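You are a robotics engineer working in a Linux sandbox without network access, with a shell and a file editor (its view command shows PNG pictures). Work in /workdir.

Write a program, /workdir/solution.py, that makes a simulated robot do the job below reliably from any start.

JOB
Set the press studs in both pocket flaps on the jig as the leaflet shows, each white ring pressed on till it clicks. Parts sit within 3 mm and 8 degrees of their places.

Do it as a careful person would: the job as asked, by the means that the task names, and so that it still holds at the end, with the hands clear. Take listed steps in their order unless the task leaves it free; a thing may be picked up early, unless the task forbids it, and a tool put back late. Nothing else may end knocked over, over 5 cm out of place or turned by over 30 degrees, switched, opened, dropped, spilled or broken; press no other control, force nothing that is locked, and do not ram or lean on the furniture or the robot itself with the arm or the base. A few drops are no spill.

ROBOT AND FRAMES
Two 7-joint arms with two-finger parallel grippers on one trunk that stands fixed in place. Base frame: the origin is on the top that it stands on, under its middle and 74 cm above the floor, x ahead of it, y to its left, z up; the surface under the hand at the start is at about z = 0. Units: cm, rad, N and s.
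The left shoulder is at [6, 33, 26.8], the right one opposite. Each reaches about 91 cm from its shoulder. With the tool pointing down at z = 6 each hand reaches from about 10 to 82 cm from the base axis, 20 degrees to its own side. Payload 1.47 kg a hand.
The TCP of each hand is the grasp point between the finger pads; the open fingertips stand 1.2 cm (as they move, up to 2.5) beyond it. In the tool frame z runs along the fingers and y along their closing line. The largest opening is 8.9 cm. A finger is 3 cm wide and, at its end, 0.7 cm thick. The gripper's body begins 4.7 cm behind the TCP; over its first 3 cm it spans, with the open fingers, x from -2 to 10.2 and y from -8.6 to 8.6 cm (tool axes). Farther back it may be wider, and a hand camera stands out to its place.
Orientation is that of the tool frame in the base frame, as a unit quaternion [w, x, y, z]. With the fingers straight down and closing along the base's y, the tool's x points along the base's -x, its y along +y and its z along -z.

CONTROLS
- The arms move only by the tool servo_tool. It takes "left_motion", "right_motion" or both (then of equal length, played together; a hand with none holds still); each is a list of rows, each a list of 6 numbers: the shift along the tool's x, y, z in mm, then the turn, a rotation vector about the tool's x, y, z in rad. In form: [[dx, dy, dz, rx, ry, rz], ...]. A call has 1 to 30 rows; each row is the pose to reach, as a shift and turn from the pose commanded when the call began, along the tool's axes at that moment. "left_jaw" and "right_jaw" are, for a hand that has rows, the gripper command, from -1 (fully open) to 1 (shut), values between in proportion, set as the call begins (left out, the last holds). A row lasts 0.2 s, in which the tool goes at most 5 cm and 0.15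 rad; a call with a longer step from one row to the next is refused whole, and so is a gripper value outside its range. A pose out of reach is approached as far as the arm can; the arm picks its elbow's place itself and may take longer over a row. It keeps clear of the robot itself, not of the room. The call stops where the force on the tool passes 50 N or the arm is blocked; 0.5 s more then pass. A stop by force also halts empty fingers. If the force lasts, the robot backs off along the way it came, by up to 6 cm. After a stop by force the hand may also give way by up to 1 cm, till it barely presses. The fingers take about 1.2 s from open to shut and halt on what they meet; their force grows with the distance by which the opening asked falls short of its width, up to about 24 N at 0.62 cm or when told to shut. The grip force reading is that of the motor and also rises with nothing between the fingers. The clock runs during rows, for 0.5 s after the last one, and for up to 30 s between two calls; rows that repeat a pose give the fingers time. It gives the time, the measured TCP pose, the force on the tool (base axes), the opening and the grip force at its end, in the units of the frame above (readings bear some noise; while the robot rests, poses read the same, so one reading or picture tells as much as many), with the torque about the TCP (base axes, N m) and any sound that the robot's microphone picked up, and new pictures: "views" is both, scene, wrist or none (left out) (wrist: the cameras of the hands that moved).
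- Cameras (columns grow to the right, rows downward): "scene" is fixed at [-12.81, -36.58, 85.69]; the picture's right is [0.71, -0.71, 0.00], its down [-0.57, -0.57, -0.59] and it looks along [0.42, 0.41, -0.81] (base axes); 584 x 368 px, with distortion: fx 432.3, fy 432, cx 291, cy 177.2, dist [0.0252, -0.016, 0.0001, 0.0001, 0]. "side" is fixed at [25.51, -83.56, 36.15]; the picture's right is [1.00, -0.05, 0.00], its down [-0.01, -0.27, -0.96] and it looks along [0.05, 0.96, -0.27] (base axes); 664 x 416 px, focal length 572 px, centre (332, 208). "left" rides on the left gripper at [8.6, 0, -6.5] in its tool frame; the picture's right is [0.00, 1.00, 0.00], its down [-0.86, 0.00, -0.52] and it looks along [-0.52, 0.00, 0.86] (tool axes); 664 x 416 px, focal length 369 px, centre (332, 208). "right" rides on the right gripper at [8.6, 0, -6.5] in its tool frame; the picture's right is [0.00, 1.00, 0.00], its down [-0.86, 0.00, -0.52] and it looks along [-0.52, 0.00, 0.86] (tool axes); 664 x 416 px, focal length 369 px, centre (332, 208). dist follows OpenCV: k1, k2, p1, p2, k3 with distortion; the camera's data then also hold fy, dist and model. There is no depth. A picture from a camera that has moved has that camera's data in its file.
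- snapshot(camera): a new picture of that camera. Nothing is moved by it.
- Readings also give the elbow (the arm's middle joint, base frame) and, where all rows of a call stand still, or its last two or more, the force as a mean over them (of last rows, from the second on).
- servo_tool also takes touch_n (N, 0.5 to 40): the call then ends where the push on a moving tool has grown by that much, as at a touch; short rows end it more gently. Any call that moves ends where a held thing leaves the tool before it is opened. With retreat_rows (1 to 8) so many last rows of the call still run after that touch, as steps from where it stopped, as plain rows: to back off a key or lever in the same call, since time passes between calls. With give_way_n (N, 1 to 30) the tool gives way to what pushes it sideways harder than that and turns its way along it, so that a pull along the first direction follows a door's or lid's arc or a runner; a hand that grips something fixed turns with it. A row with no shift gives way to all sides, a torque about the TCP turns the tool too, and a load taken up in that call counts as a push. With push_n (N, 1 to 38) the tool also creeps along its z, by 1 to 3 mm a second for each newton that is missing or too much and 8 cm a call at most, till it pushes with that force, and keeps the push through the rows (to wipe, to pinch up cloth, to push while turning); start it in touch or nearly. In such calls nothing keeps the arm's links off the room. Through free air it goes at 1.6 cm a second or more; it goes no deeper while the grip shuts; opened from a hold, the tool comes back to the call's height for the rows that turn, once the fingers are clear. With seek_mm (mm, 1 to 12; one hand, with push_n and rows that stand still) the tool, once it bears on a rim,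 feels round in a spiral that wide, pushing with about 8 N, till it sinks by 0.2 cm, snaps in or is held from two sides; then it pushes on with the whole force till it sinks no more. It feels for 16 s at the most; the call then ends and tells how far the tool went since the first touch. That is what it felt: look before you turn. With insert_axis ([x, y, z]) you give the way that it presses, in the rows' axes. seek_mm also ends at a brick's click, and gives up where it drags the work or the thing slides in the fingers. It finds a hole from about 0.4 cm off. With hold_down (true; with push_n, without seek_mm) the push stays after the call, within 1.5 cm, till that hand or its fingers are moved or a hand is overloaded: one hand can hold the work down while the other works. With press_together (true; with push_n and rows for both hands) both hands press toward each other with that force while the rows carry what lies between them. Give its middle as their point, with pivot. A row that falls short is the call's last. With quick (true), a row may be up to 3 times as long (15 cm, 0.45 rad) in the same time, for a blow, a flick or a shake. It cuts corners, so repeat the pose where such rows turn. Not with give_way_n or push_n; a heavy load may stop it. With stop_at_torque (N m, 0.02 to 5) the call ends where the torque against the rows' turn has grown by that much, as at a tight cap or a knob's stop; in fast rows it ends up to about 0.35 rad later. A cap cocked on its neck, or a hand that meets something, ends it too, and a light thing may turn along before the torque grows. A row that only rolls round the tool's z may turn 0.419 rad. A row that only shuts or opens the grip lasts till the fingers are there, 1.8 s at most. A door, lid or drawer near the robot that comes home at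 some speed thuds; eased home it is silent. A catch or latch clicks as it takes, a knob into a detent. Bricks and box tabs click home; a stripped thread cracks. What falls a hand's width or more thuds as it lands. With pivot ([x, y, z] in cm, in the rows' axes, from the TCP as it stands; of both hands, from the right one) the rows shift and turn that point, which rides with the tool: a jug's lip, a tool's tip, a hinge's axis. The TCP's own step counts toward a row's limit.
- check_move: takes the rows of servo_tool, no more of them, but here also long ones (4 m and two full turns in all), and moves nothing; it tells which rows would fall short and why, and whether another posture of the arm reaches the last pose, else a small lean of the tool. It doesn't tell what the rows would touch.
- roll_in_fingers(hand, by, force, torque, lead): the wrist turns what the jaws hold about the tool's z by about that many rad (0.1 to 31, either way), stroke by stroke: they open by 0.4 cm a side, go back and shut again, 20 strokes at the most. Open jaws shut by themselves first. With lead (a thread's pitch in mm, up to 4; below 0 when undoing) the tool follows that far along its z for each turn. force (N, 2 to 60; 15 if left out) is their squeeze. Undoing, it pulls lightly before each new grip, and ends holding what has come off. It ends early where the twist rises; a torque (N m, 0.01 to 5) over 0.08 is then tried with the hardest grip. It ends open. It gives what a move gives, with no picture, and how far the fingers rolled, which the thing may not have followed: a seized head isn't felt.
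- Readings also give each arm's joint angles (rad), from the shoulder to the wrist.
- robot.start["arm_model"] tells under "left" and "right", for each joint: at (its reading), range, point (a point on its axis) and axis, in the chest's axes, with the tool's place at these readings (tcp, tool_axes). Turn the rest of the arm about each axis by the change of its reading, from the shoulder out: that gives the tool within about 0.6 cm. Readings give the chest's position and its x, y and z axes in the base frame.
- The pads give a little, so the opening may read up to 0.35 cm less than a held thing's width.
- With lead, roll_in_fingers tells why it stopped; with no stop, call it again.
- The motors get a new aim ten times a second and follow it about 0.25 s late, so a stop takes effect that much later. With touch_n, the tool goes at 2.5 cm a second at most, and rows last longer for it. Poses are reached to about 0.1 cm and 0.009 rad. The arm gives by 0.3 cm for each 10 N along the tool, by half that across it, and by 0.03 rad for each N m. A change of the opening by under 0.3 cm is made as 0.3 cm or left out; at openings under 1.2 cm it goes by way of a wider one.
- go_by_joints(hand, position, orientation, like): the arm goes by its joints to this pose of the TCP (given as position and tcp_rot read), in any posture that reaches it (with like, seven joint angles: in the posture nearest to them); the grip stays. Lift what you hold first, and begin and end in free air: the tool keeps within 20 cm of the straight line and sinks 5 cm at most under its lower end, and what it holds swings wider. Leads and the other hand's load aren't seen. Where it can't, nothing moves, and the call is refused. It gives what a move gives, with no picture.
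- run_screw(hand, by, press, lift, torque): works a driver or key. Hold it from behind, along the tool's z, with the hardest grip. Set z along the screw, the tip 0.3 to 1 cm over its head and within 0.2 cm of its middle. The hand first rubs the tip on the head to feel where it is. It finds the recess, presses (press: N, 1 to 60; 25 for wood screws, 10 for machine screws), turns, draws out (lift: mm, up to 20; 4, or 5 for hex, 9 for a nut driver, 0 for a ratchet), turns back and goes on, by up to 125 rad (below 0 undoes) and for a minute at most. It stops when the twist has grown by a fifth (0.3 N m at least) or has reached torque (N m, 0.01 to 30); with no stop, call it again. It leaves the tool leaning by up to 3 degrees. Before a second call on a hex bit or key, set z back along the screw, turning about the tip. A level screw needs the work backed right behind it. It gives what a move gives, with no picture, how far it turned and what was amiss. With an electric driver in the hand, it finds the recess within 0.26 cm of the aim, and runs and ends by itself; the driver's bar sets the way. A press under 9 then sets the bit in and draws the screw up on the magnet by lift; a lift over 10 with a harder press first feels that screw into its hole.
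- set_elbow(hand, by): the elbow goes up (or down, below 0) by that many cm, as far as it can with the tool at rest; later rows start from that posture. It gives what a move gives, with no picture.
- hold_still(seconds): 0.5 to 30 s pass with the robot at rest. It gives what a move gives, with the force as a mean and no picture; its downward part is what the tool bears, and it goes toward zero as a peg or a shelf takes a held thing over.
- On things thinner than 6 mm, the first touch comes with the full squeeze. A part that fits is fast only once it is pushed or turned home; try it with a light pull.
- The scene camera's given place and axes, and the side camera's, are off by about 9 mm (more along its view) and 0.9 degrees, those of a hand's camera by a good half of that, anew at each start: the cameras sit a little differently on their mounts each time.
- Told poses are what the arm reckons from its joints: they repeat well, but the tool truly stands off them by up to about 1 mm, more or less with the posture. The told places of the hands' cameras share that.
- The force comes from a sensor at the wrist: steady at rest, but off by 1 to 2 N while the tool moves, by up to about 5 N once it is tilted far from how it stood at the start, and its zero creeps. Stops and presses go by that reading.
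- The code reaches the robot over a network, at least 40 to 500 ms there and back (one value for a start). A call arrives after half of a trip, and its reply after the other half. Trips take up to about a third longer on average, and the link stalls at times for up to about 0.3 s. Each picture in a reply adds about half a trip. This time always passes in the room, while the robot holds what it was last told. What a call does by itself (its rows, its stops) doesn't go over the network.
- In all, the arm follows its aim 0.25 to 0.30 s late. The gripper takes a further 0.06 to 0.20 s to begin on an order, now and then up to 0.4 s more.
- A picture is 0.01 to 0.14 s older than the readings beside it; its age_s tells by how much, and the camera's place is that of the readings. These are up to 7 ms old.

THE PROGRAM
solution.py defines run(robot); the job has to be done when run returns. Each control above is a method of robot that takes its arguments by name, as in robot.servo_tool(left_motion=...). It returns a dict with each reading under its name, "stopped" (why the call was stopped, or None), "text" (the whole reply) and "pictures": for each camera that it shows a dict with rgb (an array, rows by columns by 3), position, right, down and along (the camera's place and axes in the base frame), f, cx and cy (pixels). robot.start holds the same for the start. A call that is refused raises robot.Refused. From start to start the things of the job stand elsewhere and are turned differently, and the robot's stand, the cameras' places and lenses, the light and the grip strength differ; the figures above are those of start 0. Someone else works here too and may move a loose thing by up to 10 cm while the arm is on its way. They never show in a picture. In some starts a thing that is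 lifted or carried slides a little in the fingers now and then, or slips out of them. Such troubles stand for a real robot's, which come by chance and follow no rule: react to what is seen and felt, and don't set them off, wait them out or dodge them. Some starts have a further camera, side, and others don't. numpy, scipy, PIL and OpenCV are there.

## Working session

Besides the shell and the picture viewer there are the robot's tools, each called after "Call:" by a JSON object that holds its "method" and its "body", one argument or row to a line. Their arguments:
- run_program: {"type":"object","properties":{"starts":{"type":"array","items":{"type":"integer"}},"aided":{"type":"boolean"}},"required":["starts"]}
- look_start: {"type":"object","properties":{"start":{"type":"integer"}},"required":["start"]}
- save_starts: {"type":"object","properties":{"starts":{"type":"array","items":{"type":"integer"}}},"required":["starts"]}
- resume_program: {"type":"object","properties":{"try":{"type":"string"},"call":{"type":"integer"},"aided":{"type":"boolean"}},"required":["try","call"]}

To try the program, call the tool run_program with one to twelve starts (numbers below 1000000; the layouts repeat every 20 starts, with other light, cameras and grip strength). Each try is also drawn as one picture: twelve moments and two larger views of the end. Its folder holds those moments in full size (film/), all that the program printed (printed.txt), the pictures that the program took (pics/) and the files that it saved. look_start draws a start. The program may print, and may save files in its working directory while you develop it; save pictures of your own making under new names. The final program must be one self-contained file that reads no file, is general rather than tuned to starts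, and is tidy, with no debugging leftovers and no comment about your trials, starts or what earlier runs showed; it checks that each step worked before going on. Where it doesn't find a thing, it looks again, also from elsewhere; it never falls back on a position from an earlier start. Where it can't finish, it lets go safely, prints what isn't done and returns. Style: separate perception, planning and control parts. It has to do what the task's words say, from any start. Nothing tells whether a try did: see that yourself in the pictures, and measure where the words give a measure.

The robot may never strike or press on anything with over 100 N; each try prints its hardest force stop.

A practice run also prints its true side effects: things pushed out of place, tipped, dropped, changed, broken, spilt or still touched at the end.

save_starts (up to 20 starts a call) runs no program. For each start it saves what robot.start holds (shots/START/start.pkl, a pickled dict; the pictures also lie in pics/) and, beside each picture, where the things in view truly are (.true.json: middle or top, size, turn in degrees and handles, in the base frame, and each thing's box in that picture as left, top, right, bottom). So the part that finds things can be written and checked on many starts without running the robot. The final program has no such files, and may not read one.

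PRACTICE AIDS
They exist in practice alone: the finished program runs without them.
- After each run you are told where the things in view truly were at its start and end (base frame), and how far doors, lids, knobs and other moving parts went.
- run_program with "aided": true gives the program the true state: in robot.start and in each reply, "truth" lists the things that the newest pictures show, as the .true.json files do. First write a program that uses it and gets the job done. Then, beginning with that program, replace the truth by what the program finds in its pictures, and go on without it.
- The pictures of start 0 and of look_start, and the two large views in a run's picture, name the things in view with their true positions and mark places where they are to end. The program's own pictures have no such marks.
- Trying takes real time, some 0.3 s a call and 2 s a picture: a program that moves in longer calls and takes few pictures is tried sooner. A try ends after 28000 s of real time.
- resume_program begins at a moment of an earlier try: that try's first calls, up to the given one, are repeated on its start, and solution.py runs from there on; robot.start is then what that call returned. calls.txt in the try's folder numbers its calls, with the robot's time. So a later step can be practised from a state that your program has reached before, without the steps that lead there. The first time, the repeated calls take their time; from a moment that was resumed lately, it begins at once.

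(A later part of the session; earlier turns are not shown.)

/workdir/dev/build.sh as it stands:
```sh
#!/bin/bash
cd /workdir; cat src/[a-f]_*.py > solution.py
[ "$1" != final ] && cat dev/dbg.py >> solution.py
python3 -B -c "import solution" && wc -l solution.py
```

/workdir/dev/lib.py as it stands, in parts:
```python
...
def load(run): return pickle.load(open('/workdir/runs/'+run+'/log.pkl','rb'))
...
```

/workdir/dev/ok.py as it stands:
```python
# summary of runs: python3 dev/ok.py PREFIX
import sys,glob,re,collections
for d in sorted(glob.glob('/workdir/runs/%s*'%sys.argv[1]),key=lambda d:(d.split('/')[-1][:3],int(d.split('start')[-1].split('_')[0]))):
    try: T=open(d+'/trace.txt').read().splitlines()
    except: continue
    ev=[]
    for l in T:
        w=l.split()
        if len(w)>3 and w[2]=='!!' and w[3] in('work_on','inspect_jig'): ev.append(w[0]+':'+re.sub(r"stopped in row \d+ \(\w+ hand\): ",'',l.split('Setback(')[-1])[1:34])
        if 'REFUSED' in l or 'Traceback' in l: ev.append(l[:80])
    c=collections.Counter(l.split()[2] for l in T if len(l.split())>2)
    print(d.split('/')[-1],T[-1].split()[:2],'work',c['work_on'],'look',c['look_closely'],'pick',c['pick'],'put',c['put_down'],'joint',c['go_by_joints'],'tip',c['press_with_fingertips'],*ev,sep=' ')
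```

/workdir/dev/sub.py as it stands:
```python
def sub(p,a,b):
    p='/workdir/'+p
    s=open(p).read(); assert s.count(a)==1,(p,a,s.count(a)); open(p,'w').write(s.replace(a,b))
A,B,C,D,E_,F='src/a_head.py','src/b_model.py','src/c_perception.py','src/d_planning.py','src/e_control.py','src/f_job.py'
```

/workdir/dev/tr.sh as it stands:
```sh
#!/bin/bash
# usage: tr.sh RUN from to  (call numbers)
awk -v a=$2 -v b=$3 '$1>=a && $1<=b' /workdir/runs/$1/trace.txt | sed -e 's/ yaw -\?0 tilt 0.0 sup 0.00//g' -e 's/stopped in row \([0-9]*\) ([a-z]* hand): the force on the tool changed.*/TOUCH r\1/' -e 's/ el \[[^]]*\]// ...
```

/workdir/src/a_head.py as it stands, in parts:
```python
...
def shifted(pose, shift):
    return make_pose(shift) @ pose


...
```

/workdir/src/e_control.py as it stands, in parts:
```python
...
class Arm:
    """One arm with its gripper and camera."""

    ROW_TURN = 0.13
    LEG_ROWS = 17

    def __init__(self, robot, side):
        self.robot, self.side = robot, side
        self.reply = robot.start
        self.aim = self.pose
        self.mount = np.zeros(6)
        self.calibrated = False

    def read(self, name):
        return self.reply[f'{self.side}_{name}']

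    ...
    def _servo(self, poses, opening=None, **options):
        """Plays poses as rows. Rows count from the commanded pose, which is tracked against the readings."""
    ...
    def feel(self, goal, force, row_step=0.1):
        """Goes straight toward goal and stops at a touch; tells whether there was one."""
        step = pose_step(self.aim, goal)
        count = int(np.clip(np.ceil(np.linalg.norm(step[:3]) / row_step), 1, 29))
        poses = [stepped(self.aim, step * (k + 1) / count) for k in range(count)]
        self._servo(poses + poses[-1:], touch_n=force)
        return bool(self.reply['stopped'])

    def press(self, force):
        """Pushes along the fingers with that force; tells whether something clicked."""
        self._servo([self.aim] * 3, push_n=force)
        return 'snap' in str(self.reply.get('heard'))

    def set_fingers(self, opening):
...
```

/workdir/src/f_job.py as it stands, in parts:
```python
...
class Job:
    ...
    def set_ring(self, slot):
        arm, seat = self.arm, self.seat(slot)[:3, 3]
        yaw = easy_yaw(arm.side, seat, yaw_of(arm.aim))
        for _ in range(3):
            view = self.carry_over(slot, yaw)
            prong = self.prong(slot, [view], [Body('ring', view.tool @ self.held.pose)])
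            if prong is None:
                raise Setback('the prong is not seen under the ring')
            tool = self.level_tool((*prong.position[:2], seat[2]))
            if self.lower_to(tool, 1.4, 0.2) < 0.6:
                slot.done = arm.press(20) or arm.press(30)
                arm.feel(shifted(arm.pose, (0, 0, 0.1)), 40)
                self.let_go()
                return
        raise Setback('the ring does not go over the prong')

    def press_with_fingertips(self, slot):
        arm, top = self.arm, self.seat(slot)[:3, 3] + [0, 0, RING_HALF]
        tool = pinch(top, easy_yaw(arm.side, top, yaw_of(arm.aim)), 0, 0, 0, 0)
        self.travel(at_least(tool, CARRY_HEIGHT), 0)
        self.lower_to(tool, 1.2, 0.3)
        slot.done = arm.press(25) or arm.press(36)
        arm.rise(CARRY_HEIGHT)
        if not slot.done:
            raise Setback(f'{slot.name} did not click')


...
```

Call:
{"method": "run_program", "body": {
  "starts": [1,3,4,7,8,9],
  "aided": true
}}

```text
start 1: the program ran to its end; ended at 585 s after 323 calls; force stops 0; side effects: none; picture: runs/010_start1/film.png
truly, at the start (base frame, cm): sewn pocket flap middle [37.2, 14.5, 2.4], turned -87.0 degrees; sewn pocket flap middle [37.2, -23.5, 2.4], turned -93.0 degrees; stud cap middle [23.3, 14.8, 1.6], turned -80.0 degrees; stud cap middle [11.7, 8.9, 0.7], turned 110.0 degrees; stud cap middle [29.5, 12.4, 1.6], turned -6.0 degrees; stud cap middle [43.0, -5.5, 1.6], turned 173.0 degrees; stud ring middle [20.7, -20.0, 1.9], turned -90.0 degrees; stud ring middle [20.7, -26.0, 1.9], turned -90.0 degrees; stud ring middle [26.7, -20.0, 1.9], turned -90.0 degrees; stud ring middle [26.7, -26.0, 1.9], turned -90.0 degrees; stud jig middle [26.2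, -4.5, 2.5], turned -90.0 degrees; press stud board middle [31.2, -4.5, 1.2], turned -90.0 degrees; press stud leaflet middle [58.7, -4.5, 13.3], turned -90.0 degrees
truly, at the end (base frame, cm): sewn pocket flap middle [22.1, -4.4, 3.8], turned -90.0 degrees; sewn pocket flap middle [30.6, -4.5, 3.8], turned -90.0 degrees; stud cap middle [21.0, -1.2, 4.0], turned -40.0 degrees; stud cap middle [21.0, -7.6, 4.0], turned -110.0 degrees; stud cap middle [29.5, -7.7, 4.0], turned -13.0 degrees; stud cap middle [29.4, -1.3, 4.0], turned -116.0 degrees; stud ring middle [21.0, -1.2, 4.3], turned -93.0 degrees; stud ring middle [21.0, -7.6, 4.3], turned -93.0 degrees; stud ring middle [29.4, -1.3, 4.3], turned -88.0 degrees; stud ring middle [29.5, -7.7, 4.3], turned -90.0 degrees; stud jig middle [26.2, -4.5, 2.5], turned -90.0 degrees; press stud board middle [31.2, -4.5, 1.2], turned -90.0 degrees; press stud leaflet middle [58.7, -4.5, 13.3], turned -90.0 degrees
All four press studs are set.

start 3: the program ran to its end; ended at 591 s after 317 calls; force stops 0; side effects: none; picture: runs/010_start3/film.png
truly, at the start (base frame, cm): sewn pocket flap middle [37.2, 14.5, 2.4], turned -87.0 degrees; sewn pocket flap middle [37.2, -23.5, 2.4], turned -93.0 degrees; stud cap middle [17.7, 16.0, 1.6], turned -172.0 degrees; stud cap middle [25.0, 17.5, 1.6], turned 23.0 degrees; stud cap middle [43.6, -6.1, 1.6], turned -19.0 degrees; stud cap middle [38.8, 1.9, 1.6], turned 1.0 degrees; stud ring middle [20.7, -20.0, 1.9], turned -90.0 degrees; stud ring middle [20.7, -26.0, 1.9], turned -90.0 degrees; stud ring middle [26.7, -20.0, 1.9], turned -90.0 degrees; stud ring middle [26.7, -26.0, 1.9], turned -90.0 degrees; press stud leaflet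 middle [59.1, -3.1, 13.3], turned -90.0 degrees; press stud board middle [31.2, -4.5, 1.2], turned -90.0 degrees; stud jig middle [26.2, -4.5, 2.5], turned -90.0 degrees
truly, at the end (base frame, cm): sewn pocket flap middle [22.2, -4.5, 3.8], turned -90.0 degrees; sewn pocket flap middle [30.6, -4.5, 3.8], turned -90.0 degrees; stud cap middle [21.0, -7.8, 4.0], turned -131.0 degrees; stud cap middle [21.1, -1.3, 4.0], turned -158.0 degrees; stud cap middle [29.5, -7.7, 4.0], turned 43.0 degrees; stud cap middle [29.4, -1.3, 4.0], turned 62.0 degrees; stud ring middle [21.1, -1.3, 4.3], turned -93.0 degrees; stud ring middle [21.0, -7.8, 4.3], turned -87.0 degrees; stud ring middle [29.4, -1.3, 4.3], turned -87.0 degrees; stud ring middle [29.5, -7.7, 4.3], turned -87.0 degrees; stud jig middle [26.2, -4.5, 2.5], turned -90.0 degrees; press stud board middle [31.2, -4.5, 1.2], turned -90.0 degrees; press stud leaflet middle [59.1, -3.1, 13.3], turned -90.0 degrees
All four press studs are set.

start 4: the program ran to its end; ended at 538 s after 337 calls; force stops 0; side effects: none; picture: runs/010_start4/film.png
truly, at the start (base frame, cm): sewn pocket flap middle [42.2, 14.5, 2.4], turned -87.0 degrees; sewn pocket flap middle [42.2, -23.5, 2.4], turned -93.0 degrees; stud cap middle [25.4, 23.8, 1.6], turned -54.0 degrees; stud cap middle [19.3, 17.8, 1.0], turned 156.0 degrees; stud cap middle [50.7, 14.2, 1.6], turned 30.0 degrees; stud cap middle [32.5, 15.8, 2.0], turned 32.0 degrees; stud ring middle [25.7, -20.0, 1.9], turned -90.0 degrees; stud ring middle [25.7, -26.0, 1.9], turned -90.0 degrees; stud ring middle [31.7, -20.0, 1.9], turned -90.0 degrees; stud ring middle [31.7, -26.0, 1.9], turned -90.0 degrees; stud jig middle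 [31.2, -4.5, 2.5], turned -90.0 degrees; press stud board middle [36.2, -4.5, 1.2], turned -90.0 degrees; press stud leaflet middle [63.7, -3.6, 13.3], turned -91.0 degrees
truly, at the end (base frame, cm): sewn pocket flap middle [27.3, -4.4, 3.8], turned -90.0 degrees; sewn pocket flap middle [35.6, -4.4, 3.8], turned -90.0 degrees; stud cap middle [26.1, -7.6, 4.0], turned -16.0 degrees; stud cap middle [26.0, -1.2, 4.0], turned -135.0 degrees; stud cap middle [34.4, -7.6, 4.0], turned 66.0 degrees; stud cap middle [34.5, -1.2, 4.0], turned 138.0 degrees; stud ring middle [34.4, -7.6, 4.3], turned -92.0 degrees; stud ring middle [26.1, -7.6, 4.3], turned -93.0 degrees; stud ring middle [34.5, -1.2, 4.3], turned -90.0 degrees; stud ring middle [26.0, -1.2, 4.3], turned -88.0 degrees; stud jig middle [31.2, -4.5, 2.5], turned -90.0 degrees; press stud board middle [36.2, -4.5, 1.2], turned -90.0 degrees; press stud leaflet middle [63.7, -3.6, 13.3], turned -91.0 degrees
Trying again: a pose was out of reach
All four press studs are set.

start 7: the program ran to its end; ended at 500 s after 341 calls; force stops 0; side effects: none; picture: runs/010_start7/film.png
truly, at the start (base frame, cm): sewn pocket flap middle [42.2, 19.5, 2.4], turned -87.0 degrees; sewn pocket flap middle [42.2, -18.5, 2.4], turned -93.0 degrees; stud cap middle [16.1, 10.9, 0.7], turned 63.0 degrees; stud cap middle [31.1, 24.2, 1.6], turned -145.0 degrees; stud cap middle [43.3, 9.8, 1.6], turned -74.0 degrees; stud cap middle [32.1, 20.2, 1.9], turned -92.0 degrees; stud ring middle [25.7, -15.0, 1.9], turned -90.0 degrees; stud ring middle [25.7, -21.0, 1.9], turned -90.0 degrees; stud ring middle [31.7, -15.0, 1.9], turned -90.0 degrees; stud ring middle [31.7, -21.0, 1.9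], turned -90.0 degrees; stud jig middle [31.2, 0.5, 2.5], turned -90.0 degrees; press stud board middle [36.2, 0.5, 1.2], turned -90.0 degrees; press stud leaflet middle [63.7, 0.5, 13.3], turned -90.0 degrees
truly, at the end (base frame, cm): sewn pocket flap middle [27.2, 0.6, 3.8], turned -90.0 degrees; sewn pocket flap middle [35.6, 0.6, 3.8], turned -90.0 degrees; stud cap middle [26.0, -2.6, 4.0], turned 131.0 degrees; stud cap middle [26.0, 3.8, 4.0], turned 74.0 degrees; stud cap middle [34.5, 3.8, 4.0], turned -17.0 degrees; stud cap middle [34.4, -2.6, 4.0], turned 33.0 degrees; stud ring middle [34.4, -2.6, 4.3], turned -90.0 degrees; stud ring middle [26.0, -2.6, 4.3], turned -94.0 degrees; stud ring middle [34.5, 3.8, 4.3], turned -94.0 degrees; stud ring middle [26.0, 3.8, 4.3], turned -90.0 degrees; stud jig middle [31.2, 0.5, 2.5], turned -90.0 degrees; press stud board middle [36.2, 0.5, 1.2], turned -90.0 degrees; press stud leaflet middle [63.7, 0.5, 13.3], turned -90.0 degrees
All four press studs are set.

start 8: the program ran to its end; ended at 522 s after 334 calls; force stops 0; side effects: none; picture: runs/010_start8/film.png
truly, at the start (base frame, cm): sewn pocket flap middle [37.2, 9.5, 2.4], turned -87.0 degrees; sewn pocket flap middle [37.2, -28.5, 2.4], turned -93.0 degrees; stud cap middle [24.2, 10.3, 1.6], turned -81.0 degrees; stud cap middle [13.3, 14.8, 0.5], turned 174.0 degrees; stud cap middle [40.0, -0.7, 1.6], turned 66.0 degrees; stud cap middle [28.2, -20.8, 1.6], turned -39.0 degrees; stud ring middle [20.7, -25.0, 1.9], turned -90.0 degrees; stud ring middle [20.7, -31.0, 1.9], turned -90.0 degrees; stud ring middle [26.7, -25.0, 1.9], turned -90.0 degrees; stud ring middle [26.7, -31.0, 1.9], turned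 -90.0 degrees; press stud leaflet middle [59.0, -9.8, 13.3], turned -91.0 degrees; press stud board middle [31.2, -9.5, 1.2], turned -90.0 degrees; stud jig middle [26.2, -9.5, 2.5], turned -90.0 degrees
truly, at the end (base frame, cm): sewn pocket flap middle [22.3, -9.5, 3.8], turned -90.0 degrees; sewn pocket flap middle [30.6, -9.4, 3.8], turned -89.0 degrees; stud cap middle [21.0, -6.4, 4.0], turned -39.0 degrees; stud cap middle [21.1, -12.7, 4.0], turned -120.0 degrees; stud cap middle [29.5, -12.7, 4.0], turned 115.0 degrees; stud cap middle [29.3, -6.3, 4.0], turned 37.0 degrees; stud ring middle [21.0, -6.4, 4.3], turned -88.0 degrees; stud ring middle [21.1, -12.7, 4.3], turned -93.0 degrees; stud ring middle [29.3, -6.3, 4.3], turned -87.0 degrees; stud ring middle [29.5, -12.7, 4.3], turned -87.0 degrees; stud jig middle [26.2, -9.5, 2.5], turned -90.0 degrees; press stud board middle [31.2, -9.5, 1.2], turned -90.0 degrees; press stud leaflet middle [59.0, -9.8, 13.3], turned -91.0 degrees
All four press studs are set.

start 9: the program ran to its end; ended at 509 s after 347 calls; force stops 0; side effects: none; picture: runs/010_start9/film.png
truly, at the start (base frame, cm): sewn pocket flap middle [42.2, 9.5, 2.4], turned -87.0 degrees; sewn pocket flap middle [42.2, -28.5, 2.4], turned -93.0 degrees; stud cap middle [19.2, 16.7, 1.0], turned 154.0 degrees; stud cap middle [16.5, -15.0, 0.7], turned 130.0 degrees; stud cap middle [44.5, -2.3, 1.6], turned 98.0 degrees; stud cap middle [46.0, -17.8, 1.6], turned 83.0 degrees; stud ring middle [25.7, -25.0, 1.9], turned -90.0 degrees; stud ring middle [25.7, -31.0, 1.9], turned -90.0 degrees; stud ring middle [31.7, -25.0, 1.9], turned -90.0 degrees; stud ring middle [31.7, -31.0, 1.9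], turned -90.0 degrees; press stud leaflet middle [63.6, -8.2, 13.3], turned -90.0 degrees; press stud board middle [36.2, -9.5, 1.2], turned -90.0 degrees; stud jig middle [31.2, -9.5, 2.5], turned -90.0 degrees
truly, at the end (base frame, cm): sewn pocket flap middle [35.6, -9.5, 3.8], turned -90.0 degrees; sewn pocket flap middle [27.3, -9.4, 3.8], turned -90.0 degrees; stud cap middle [26.1, -6.3, 4.0], turned -116.0 degrees; stud cap middle [34.4, -12.6, 4.0], turned 161.0 degrees; stud cap middle [34.5, -6.3, 4.0], turned 159.0 degrees; stud cap middle [26.1, -12.7, 4.0], turned -76.0 degrees; stud ring middle [34.4, -12.6, 4.3], turned -90.0 degrees; stud ring middle [26.1, -12.7, 4.3], turned -90.0 degrees; stud ring middle [34.5, -6.3, 4.3], turned -87.0 degrees; stud ring middle [26.1, -6.3, 4.3], turned -93.0 degrees; stud jig middle [31.2, -9.5, 2.5], turned -90.0 degrees; press stud board middle [36.2, -9.5, 1.2], turned -90.0 degrees; press stud leaflet middle [63.6, -8.2, 13.3], turned -90.0 degrees
Trying again: a pose was out of reach
All four press studs are set.
```

```bash
cd /workdir; python3 dev/ok.py 010; for r in 4 9; do n=$(grep -m1 '!!' runs/010_start$r/trace.txt | awk '{print $1}'); dev/tr.sh 010_start$r $((n-22)) $((n+1)) 200 | grep -v 'refind \[v[0-9]* v\| fit \|-> True\|-> v' | tail -22; echo; done
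```

```text
010_start1 ['322', '580'] work 10 look 11 pick 10 put 0 joint 6 tip 0
010_start3 ['316', '586'] work 10 look 10 pick 10 put 0 joint 9 tip 0
010_start4 ['336', '534'] work 10 look 12 pick 12 put 2 joint 3 tip 0 272:a pose was out of reach')
010_start7 ['340', '496'] work 10 look 15 pick 11 put 1 joint 5 tip 0
010_start8 ['333', '518'] work 10 look 11 pick 11 put 1 joint 4 tip 0
010_start9 ['346', '505'] work 10 look 11 pick 11 put 1 joint 4 tip 0 340:a pose was out of reach')
252 399 look_closely <ring [ 25.53 -19.82 1.89] yaw -0 tilt 0.0 sup 0.86>
258 407 -> <ring [ 25.7 -19.94 1.84] yaw -134 tilt 4.6 sup 0.94>
259 407 pick <ring [ 25.7 -19.94 1.84] yaw -134 tilt 4.6 sup 0.94> <grasp [ 25.7 -19.94 4.17] y-50 l-0 open 3.0 cost 0.0>
261 410 truth [('ring', [25.7, -20.0, 1.9], 0, array([-0.1 , -0.04, 7.15]))]
261 410 refind [v66] <ring [ 25.68 -19.95 1.84] yaw -134 tilt 4.6 sup 0.91> step [ 0.02 -0.01 -0. -0. 0. -0. ]
263 415 servo_tool right [25.7, -19.95, 4.12] F [0.0, 0.1, 0.9] w 1.89 28.6 None 
264 417 grip [0.01 0. 2.28] axis [ 0. 0. -1.]
264 417 -> <ring [ 25.7 -19.94 1.84] yaw -134 tilt 4.6 sup 0.94>
264 417 carry_over the far right ring -0.87
266 420 truth [('ring', [34.3, -7.7, 6.8], 1, array([-0.06, -0.09, 2.27]))]
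266 420 refind [v67] <ring [34.3 -7.61 6.81] yaw -50 tilt 0.8 sup 0.55> step [-0. -0.03 0.02 -0. -0.01 -0. ]
266 420 grip [ 0.01 -0.03 2.26] axis [ 0.01 -0. -1. ]
266 420 refind [v67] <prong [34.33 -7.56 3.55] yaw -0 tilt 0.0 sup 1.00> step [-0.03 0.03 0. 0. 0. 0. ]
266 420 lower_to [34.36 -7.55 6.54] y-50 l-0 1.40 0.20
268 426 servo_tool right [34.45, -7.52, 6.65] F [0.2, 0.3, 1.5] w 1.89 27.9 TOUCH r17
268 426 -> 0.11
269 427 servo_tool right [34.47, -7.48, 6.49] F [-4.3, -4.8, 19.4] w 1.85 28.0 None snap
270 428 let_go 
271 430 servo_tool right [34.43, -7.51, 6.49] F [0.3, 0.3, 0.5] w 2.75 0.0 None 
272 432 !! let_go Setback('a pose was out of reach')
272 432 !! work_on Setback('a pose was out of reach')
272 432 inspect_jig 

320 468 look_closely <ring [ 25.66 -31.02 1.89] yaw -0 tilt 0.0 sup 0.83>
326 475 -> <ring [ 25.86 -30.94 1.9 ] yaw 0 tilt 1.4 sup 0.93>
327 475 pick <ring [ 25.86 -30.94 1.9 ] yaw 0 tilt 1.4 sup 0.93> <grasp [ 25.86 -30.94 4.23] y90 l-0 open 3.0 cost 0.0>
329 477 truth [('ring', [25.7, -31.0, 1.9], 0, array([-0. , 0.14, 7.09]))]
329 477 refind [v85] <ring [ 25.84 -30.94 1.9 ] yaw 0 tilt 1.4 sup 1.00> step [-0.02 -0.01 -0. 0. 0. 0. ]
331 482 servo_tool left [25.85, -30.92, 4.19] F [-0.8, 0.2, 0.0] w 1.88 27.8 None 
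332 484 grip [0.02 0. 2.29] axis [ 0. 0. -1.]
332 484 -> <ring [ 25.86 -30.94 1.9 ] yaw 0 tilt 1.4 sup 0.93>
332 484 carry_over the near right ring 1.57
334 486 truth [('ring', [26.0, -12.7, 6.7], 0, array([0.15, 0.06, 2.29]))]
334 486 refind [v86] <ring [ 26.15 -12.54 6.67] yaw 90 tilt 1.1 sup 0.55> step [ 0.04 -0.09 -0.03 -0. 0.02 -0. ]
334 486 grip [-0.01 -0.09 2.32] axis [-0.02 0. -1. ]
334 486 refind [v86] <prong [ 26.18 -12.6 3.55] yaw 0 tilt 0.0 sup 1.00> step [0.06 0.02 0. 0. 0. 0. ]
334 486 lower_to [ 26.09 -12.61 6.6 ] y90 l-0 1.40 0.20
336 492 servo_tool left [26.09, -12.67, 6.72] F [0.4, 0.4, 0.6] w 1.88 27.3 TOUCH r17
336 492 -> 0.12
337 493 servo_tool left [26.12, -12.78, 6.39] F [-2.9, 6.8, 17.7] w 1.88 27.5 None snap
338 494 let_go 
339 496 servo_tool left [26.09, -12.73, 6.38] F [0.4, 0.2, -0.2] w 2.81 0.1 None 
340 497 !! let_go Setback('a pose was out of reach')
340 497 !! work_on Setback('a pose was out of reach')
340 497 inspect_jig 
```

```bash
cd /workdir && cat > dev/jl.py <<'E'
import sys,pickle,numpy as np
np.set_printoptions(precision=2,suppress=True,linewidth=170)
for c,h,p,e,j in pickle.load(open('/workdir/runs/'+sys.argv[1]+'/log.pkl','rb'))['joints']:
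    if int(sys.argv[2])<=c<=int(sys.argv[3]): print(c,h[0],p,np.round(e),np.array(j))
E
python3 dev/jl.py 010_start4 267 274; python3 dev/jl.py 010_start4 238 246; python3 dev/jl.py 010_start9 335 342;  sed -n '267,274p' runs/010_start4/calls.txt | cut -c1-300
```

```text
267 r [34.37, -7.57, 7.98] [  9. -30.  56.] [ 0.69 -0.03  0.04  2.56  0.01  0.61 -1.55]
268 r [34.45, -7.52, 6.65] [ 10. -29.  56.] [ 0.69  0.01  0.04  2.57  0.    0.56 -1.55]
269 r [34.47, -7.48, 6.49] [ 10. -29.  56.] [ 0.69  0.02  0.04  2.57  0.    0.55 -1.54]
270 r [34.47, -7.48, 6.49] [ 10. -29.  56.] [ 0.69  0.02  0.04  2.57  0.    0.55 -1.54]
271 r [34.43, -7.51, 6.49] [ 10. -29.  56.] [ 0.69  0.02  0.04  2.57  0.    0.56 -1.55]
272 r [34.37, -7.5, 8.1] [  9. -30.  56.] [ 0.69 -0.03  0.04  2.56  0.01  0.61 -1.55]
273 r [34.39, -7.5, 8.99] [  9. -30.  56.] [ 0.69 -0.05  0.04  2.55  0.01  0.64 -1.55]
238 r [34.39, -1.06, 6.71] [ 10. -24.  55.] [ 1.55  0.18 -0.7   2.39  0.21  0.62 -1.93]
239 r [34.43, -1.08, 6.47] [ 10. -24.  55.] [ 1.55  0.19 -0.7   2.39  0.22  0.61 -1.94]
240 r [34.44, -1.08, 6.47] [ 10. -24.  55.] [ 1.55  0.19 -0.69  2.39  0.22  0.62 -1.94]
241 r [34.4, -1.1, 6.47] [ 10. -24.  55.] [ 1.55  0.19 -0.69  2.4   0.21  0.61 -1.94]
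242 r [34.37, -1.12, 8.31] [ 10. -25.  55.] [ 1.56  0.13 -0.71  2.39  0.14  0.66 -1.88]
243 r [34.41, -1.1, 9.0] [ 10. -26.  56.] [ 1.56  0.11 -0.72  2.38  0.12  0.68 -1.87]
245 r [32.64, -4.51, 15.06] [  9. -35.  56.] [ 1.53 -0.2  -0.7   2.44 -0.17  0.87 -2.06]
246 r [32.62, -4.57, 15.03] [  7. -33.  57.] [ 0.98 -0.16 -0.16  2.45 -0.03  0.85 -2.18]
335 l [26.07, -12.66, 8.04] [13. 21. 53.] [ 0.92  0.31  0.24  2.11 -0.11  0.73 -0.33]
336 l [26.09, -12.67, 6.72] [14. 21. 53.] [ 0.92  0.34  0.24  2.12 -0.13  0.7  -0.33]
337 l [26.12, -12.78, 6.39] [14. 20. 53.] [ 0.92  0.35  0.24  2.12 -0.13  0.69 -0.32]
338 l [26.12, -12.78, 6.39] [14. 20. 53.] [ 0.92  0.35  0.24  2.12 -0.13  0.68 -0.32]
339 l [26.09, -12.73, 6.38] [14. 20. 53.] [ 0.92  0.35  0.24  2.12 -0.13  0.68 -0.32]
340 l [26.13, -12.56, 8.17] [13. 21. 53.] [ 0.92  0.31  0.25  2.11 -0.12  0.74 -0.33]
341 l [26.09, -12.63, 9.02] [13. 22. 53.] [ 0.91  0.29  0.25  2.1  -0.11  0.76 -0.34]
267 421.5 s servo_tool
268 425.7 s servo_tool
269 427.1 s servo_tool
270 428.3 s servo_tool
271 430.1 s servo_tool
272 431.9 s servo_tool
273 433.3 s servo_tool
274 433.5 s check_move
```

```bash
cd /workdir && cat > solution.py <<'E'
def run(robot):
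    def go(tag, rows, **k):
        r = robot.servo_tool(right_motion=rows, **k)
        print(tag, r['right_position'], r['right_contact_force'], r['right_opening'], r['stopped'], r.get('heard'))
        return r
    z=[0]*6
    r = go('push', [z]*3, push_n=20); print(r['text'][:700])
    go('still', [z]*2)
    go('up3', [[0,0,-3,0,0,0]]*3)
    go('up3', [[0,0,-3,0,0,0]]*3)
    go('up2', [[0,0,-2,0,0,0]]*3)
    go('open', [z], right_jaw=0.37)
    go('up20', [[0,0,-10,0,0,0],[0,0,-20,0,0,0],[0,0,-20,0,0,0]])
E
```

```text
(no output)
```

Call:
{"method": "resume_program", "body": {
  "try": "010_start4",
  "call": 268
}}

```text
start 4: the program ran to its end; ended at 435 s after 7 calls; force stops 0; side effects: none; picture: runs/011_start4/film.png
truly, at the start (base frame, cm): sewn pocket flap middle [42.2, 14.5, 2.4], turned -87.0 degrees; sewn pocket flap middle [42.2, -23.5, 2.4], turned -93.0 degrees; stud cap middle [25.4, 23.8, 1.6], turned -54.0 degrees; stud cap middle [19.3, 17.8, 1.0], turned 156.0 degrees; stud cap middle [50.7, 14.2, 1.6], turned 30.0 degrees; stud cap middle [32.5, 15.8, 2.0], turned 32.0 degrees; stud ring middle [25.7, -20.0, 1.9], turned -90.0 degrees; stud ring middle [25.7, -26.0, 1.9], turned -90.0 degrees; stud ring middle [31.7, -20.0, 1.9], turned -90.0 degrees; stud ring middle [31.7, -26.0, 1.9], turned -90.0 degrees; stud jig middle [31.2, -4.5, 2.5], turned -90.0 degrees; press stud board middle [36.2, -4.5, 1.2], turned -90.0 degrees; press stud leaflet middle [63.7, -3.6, 13.3], turned -91.0 degrees
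truly, at the end (base frame, cm): sewn pocket flap middle [27.2, -4.5, 3.8], turned -90.0 degrees; sewn pocket flap middle [35.6, -4.5, 3.8], turned -90.0 degrees; stud cap middle [26.0, -7.6, 4.0], turned -16.0 degrees; stud cap middle [26.0, -1.2, 4.0], turned -135.0 degrees; stud cap middle [34.4, -7.6, 4.0], turned 66.0 degrees; stud cap middle [34.4, -1.2, 4.0], turned 138.0 degrees; stud ring middle [34.4, -7.6, 4.3], turned -92.0 degrees; stud ring middle [25.7, -26.0, 1.9], turned -90.0 degrees; stud ring middle [34.4, -1.2, 4.3], turned -90.0 degrees; stud ring middle [31.7, -26.0, 1.9], turned -90.0 degrees; stud jig middle [31.2, -4.5, 2.5], turned -90.0 degrees; press stud board middle [36.2, -4.5, 1.2], turned -90.0 degrees; press stud leaflet middle [63.7, -3.6, 13.3], turned -91.0 degrees
push [34.47, -7.49, 6.48] [-4.5, -4.8, 19.6] 1.85 None snap
clock: 427.1
left_position: [37.97, 26.98, 49.99]
left_tcp_rot: [0.0, -0.48, 0.877, 0.001]
left_contact_force: [0.1, 0.4, -0.8]
left_mean force: [0.01, 0.28, -0.6]
left_torque: [-0.06, 0.0, 0.0]
left_opening: 8.88
left_grasp_force: 0.1
left_joint angles: [0.264, -0.342, -0.052, 1.58, -0.021, 1.904, -1.934]
left_elbow: [1.29, 34.51, 56.2]
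right_position: [34.47, -7.49, 6.48]
right_tcp_rot: [0.002, 0.419, 0.908, 0.003]
right_contact_force: [-4.5, -4.8, 19.6]
right_mean force: [-2.97, -3.52, 15.25]
right_torque: [-0.16, 0.16, 0.01]
right_opening: 1.85
right_grasp_force: 27.5
right_joint angles: [0.691, 0.016, 0.038, 2.566, 0.0, 0.553, -1.545]
right_elbow: [10.3, -29.19, 56.01]
right joints allo
still [34.47, -7.49, 6.48] [-4.2, -4.9, 19.4] 1.85 None None
up3 [34.47, -7.49, 6.48] [-1.6, -1.6, 11.5] 1.85 None None
up3 [34.45, -7.51, 6.48] [0.7, 0.3, 4.3] 1.85 None None
up2 [34.38, -7.52, 6.49] [1.2, -0.2, 2.9] 1.85 None None
open [34.36, -7.53, 6.48] [0.3, 0.1, 0.5] 2.75 None None
up20 [34.36, -7.55, 8.45] [0.4, 0.3, 0.8] 2.75 None None
```

```bash
cd /workdir/dev && python3 - <<'E'
from sub import *
sub(E_,'''    def press(self, force):
        """Pushes along the fingers with that force; tells whether something clicked."""
        self._servo([self.aim] * 3, push_n=force)
        return 'snap' in str(self.reply.get('heard'))
''','''    def press(self, *forces):
        """Pushes down with one force after the other till something clicks, and eases off; tells whether it did."""
        for force in forces:
            self._servo([self.aim] * 3, push_n=force)
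            clicked = 'snap' in str(self.reply.get('heard'))
            if clicked:
                break
        self.aim = shifted(self.pose, (0, 0, -self.GIVE * self.read('contact_force')[2]))
        self._servo([self.pose] * 3)
        return clicked
''')
sub(E_,"    LEG_ROWS = 17\n","    LEG_ROWS = 17\n    GIVE = 0.038  # how far the commanded pose runs ahead of the tool for each newton\n")
sub(F,'''                slot.done = arm.press(20) or arm.press(30)
                arm.feel(shifted(arm.pose, (0, 0, 0.1)), 40)
''','''                slot.done = arm.press(20, 30)
''')
sub(F,"arm.press(25) or arm.press(36)","arm.press(25, 36)")
E
./build.sh
```

```text
1363 solution.py
```

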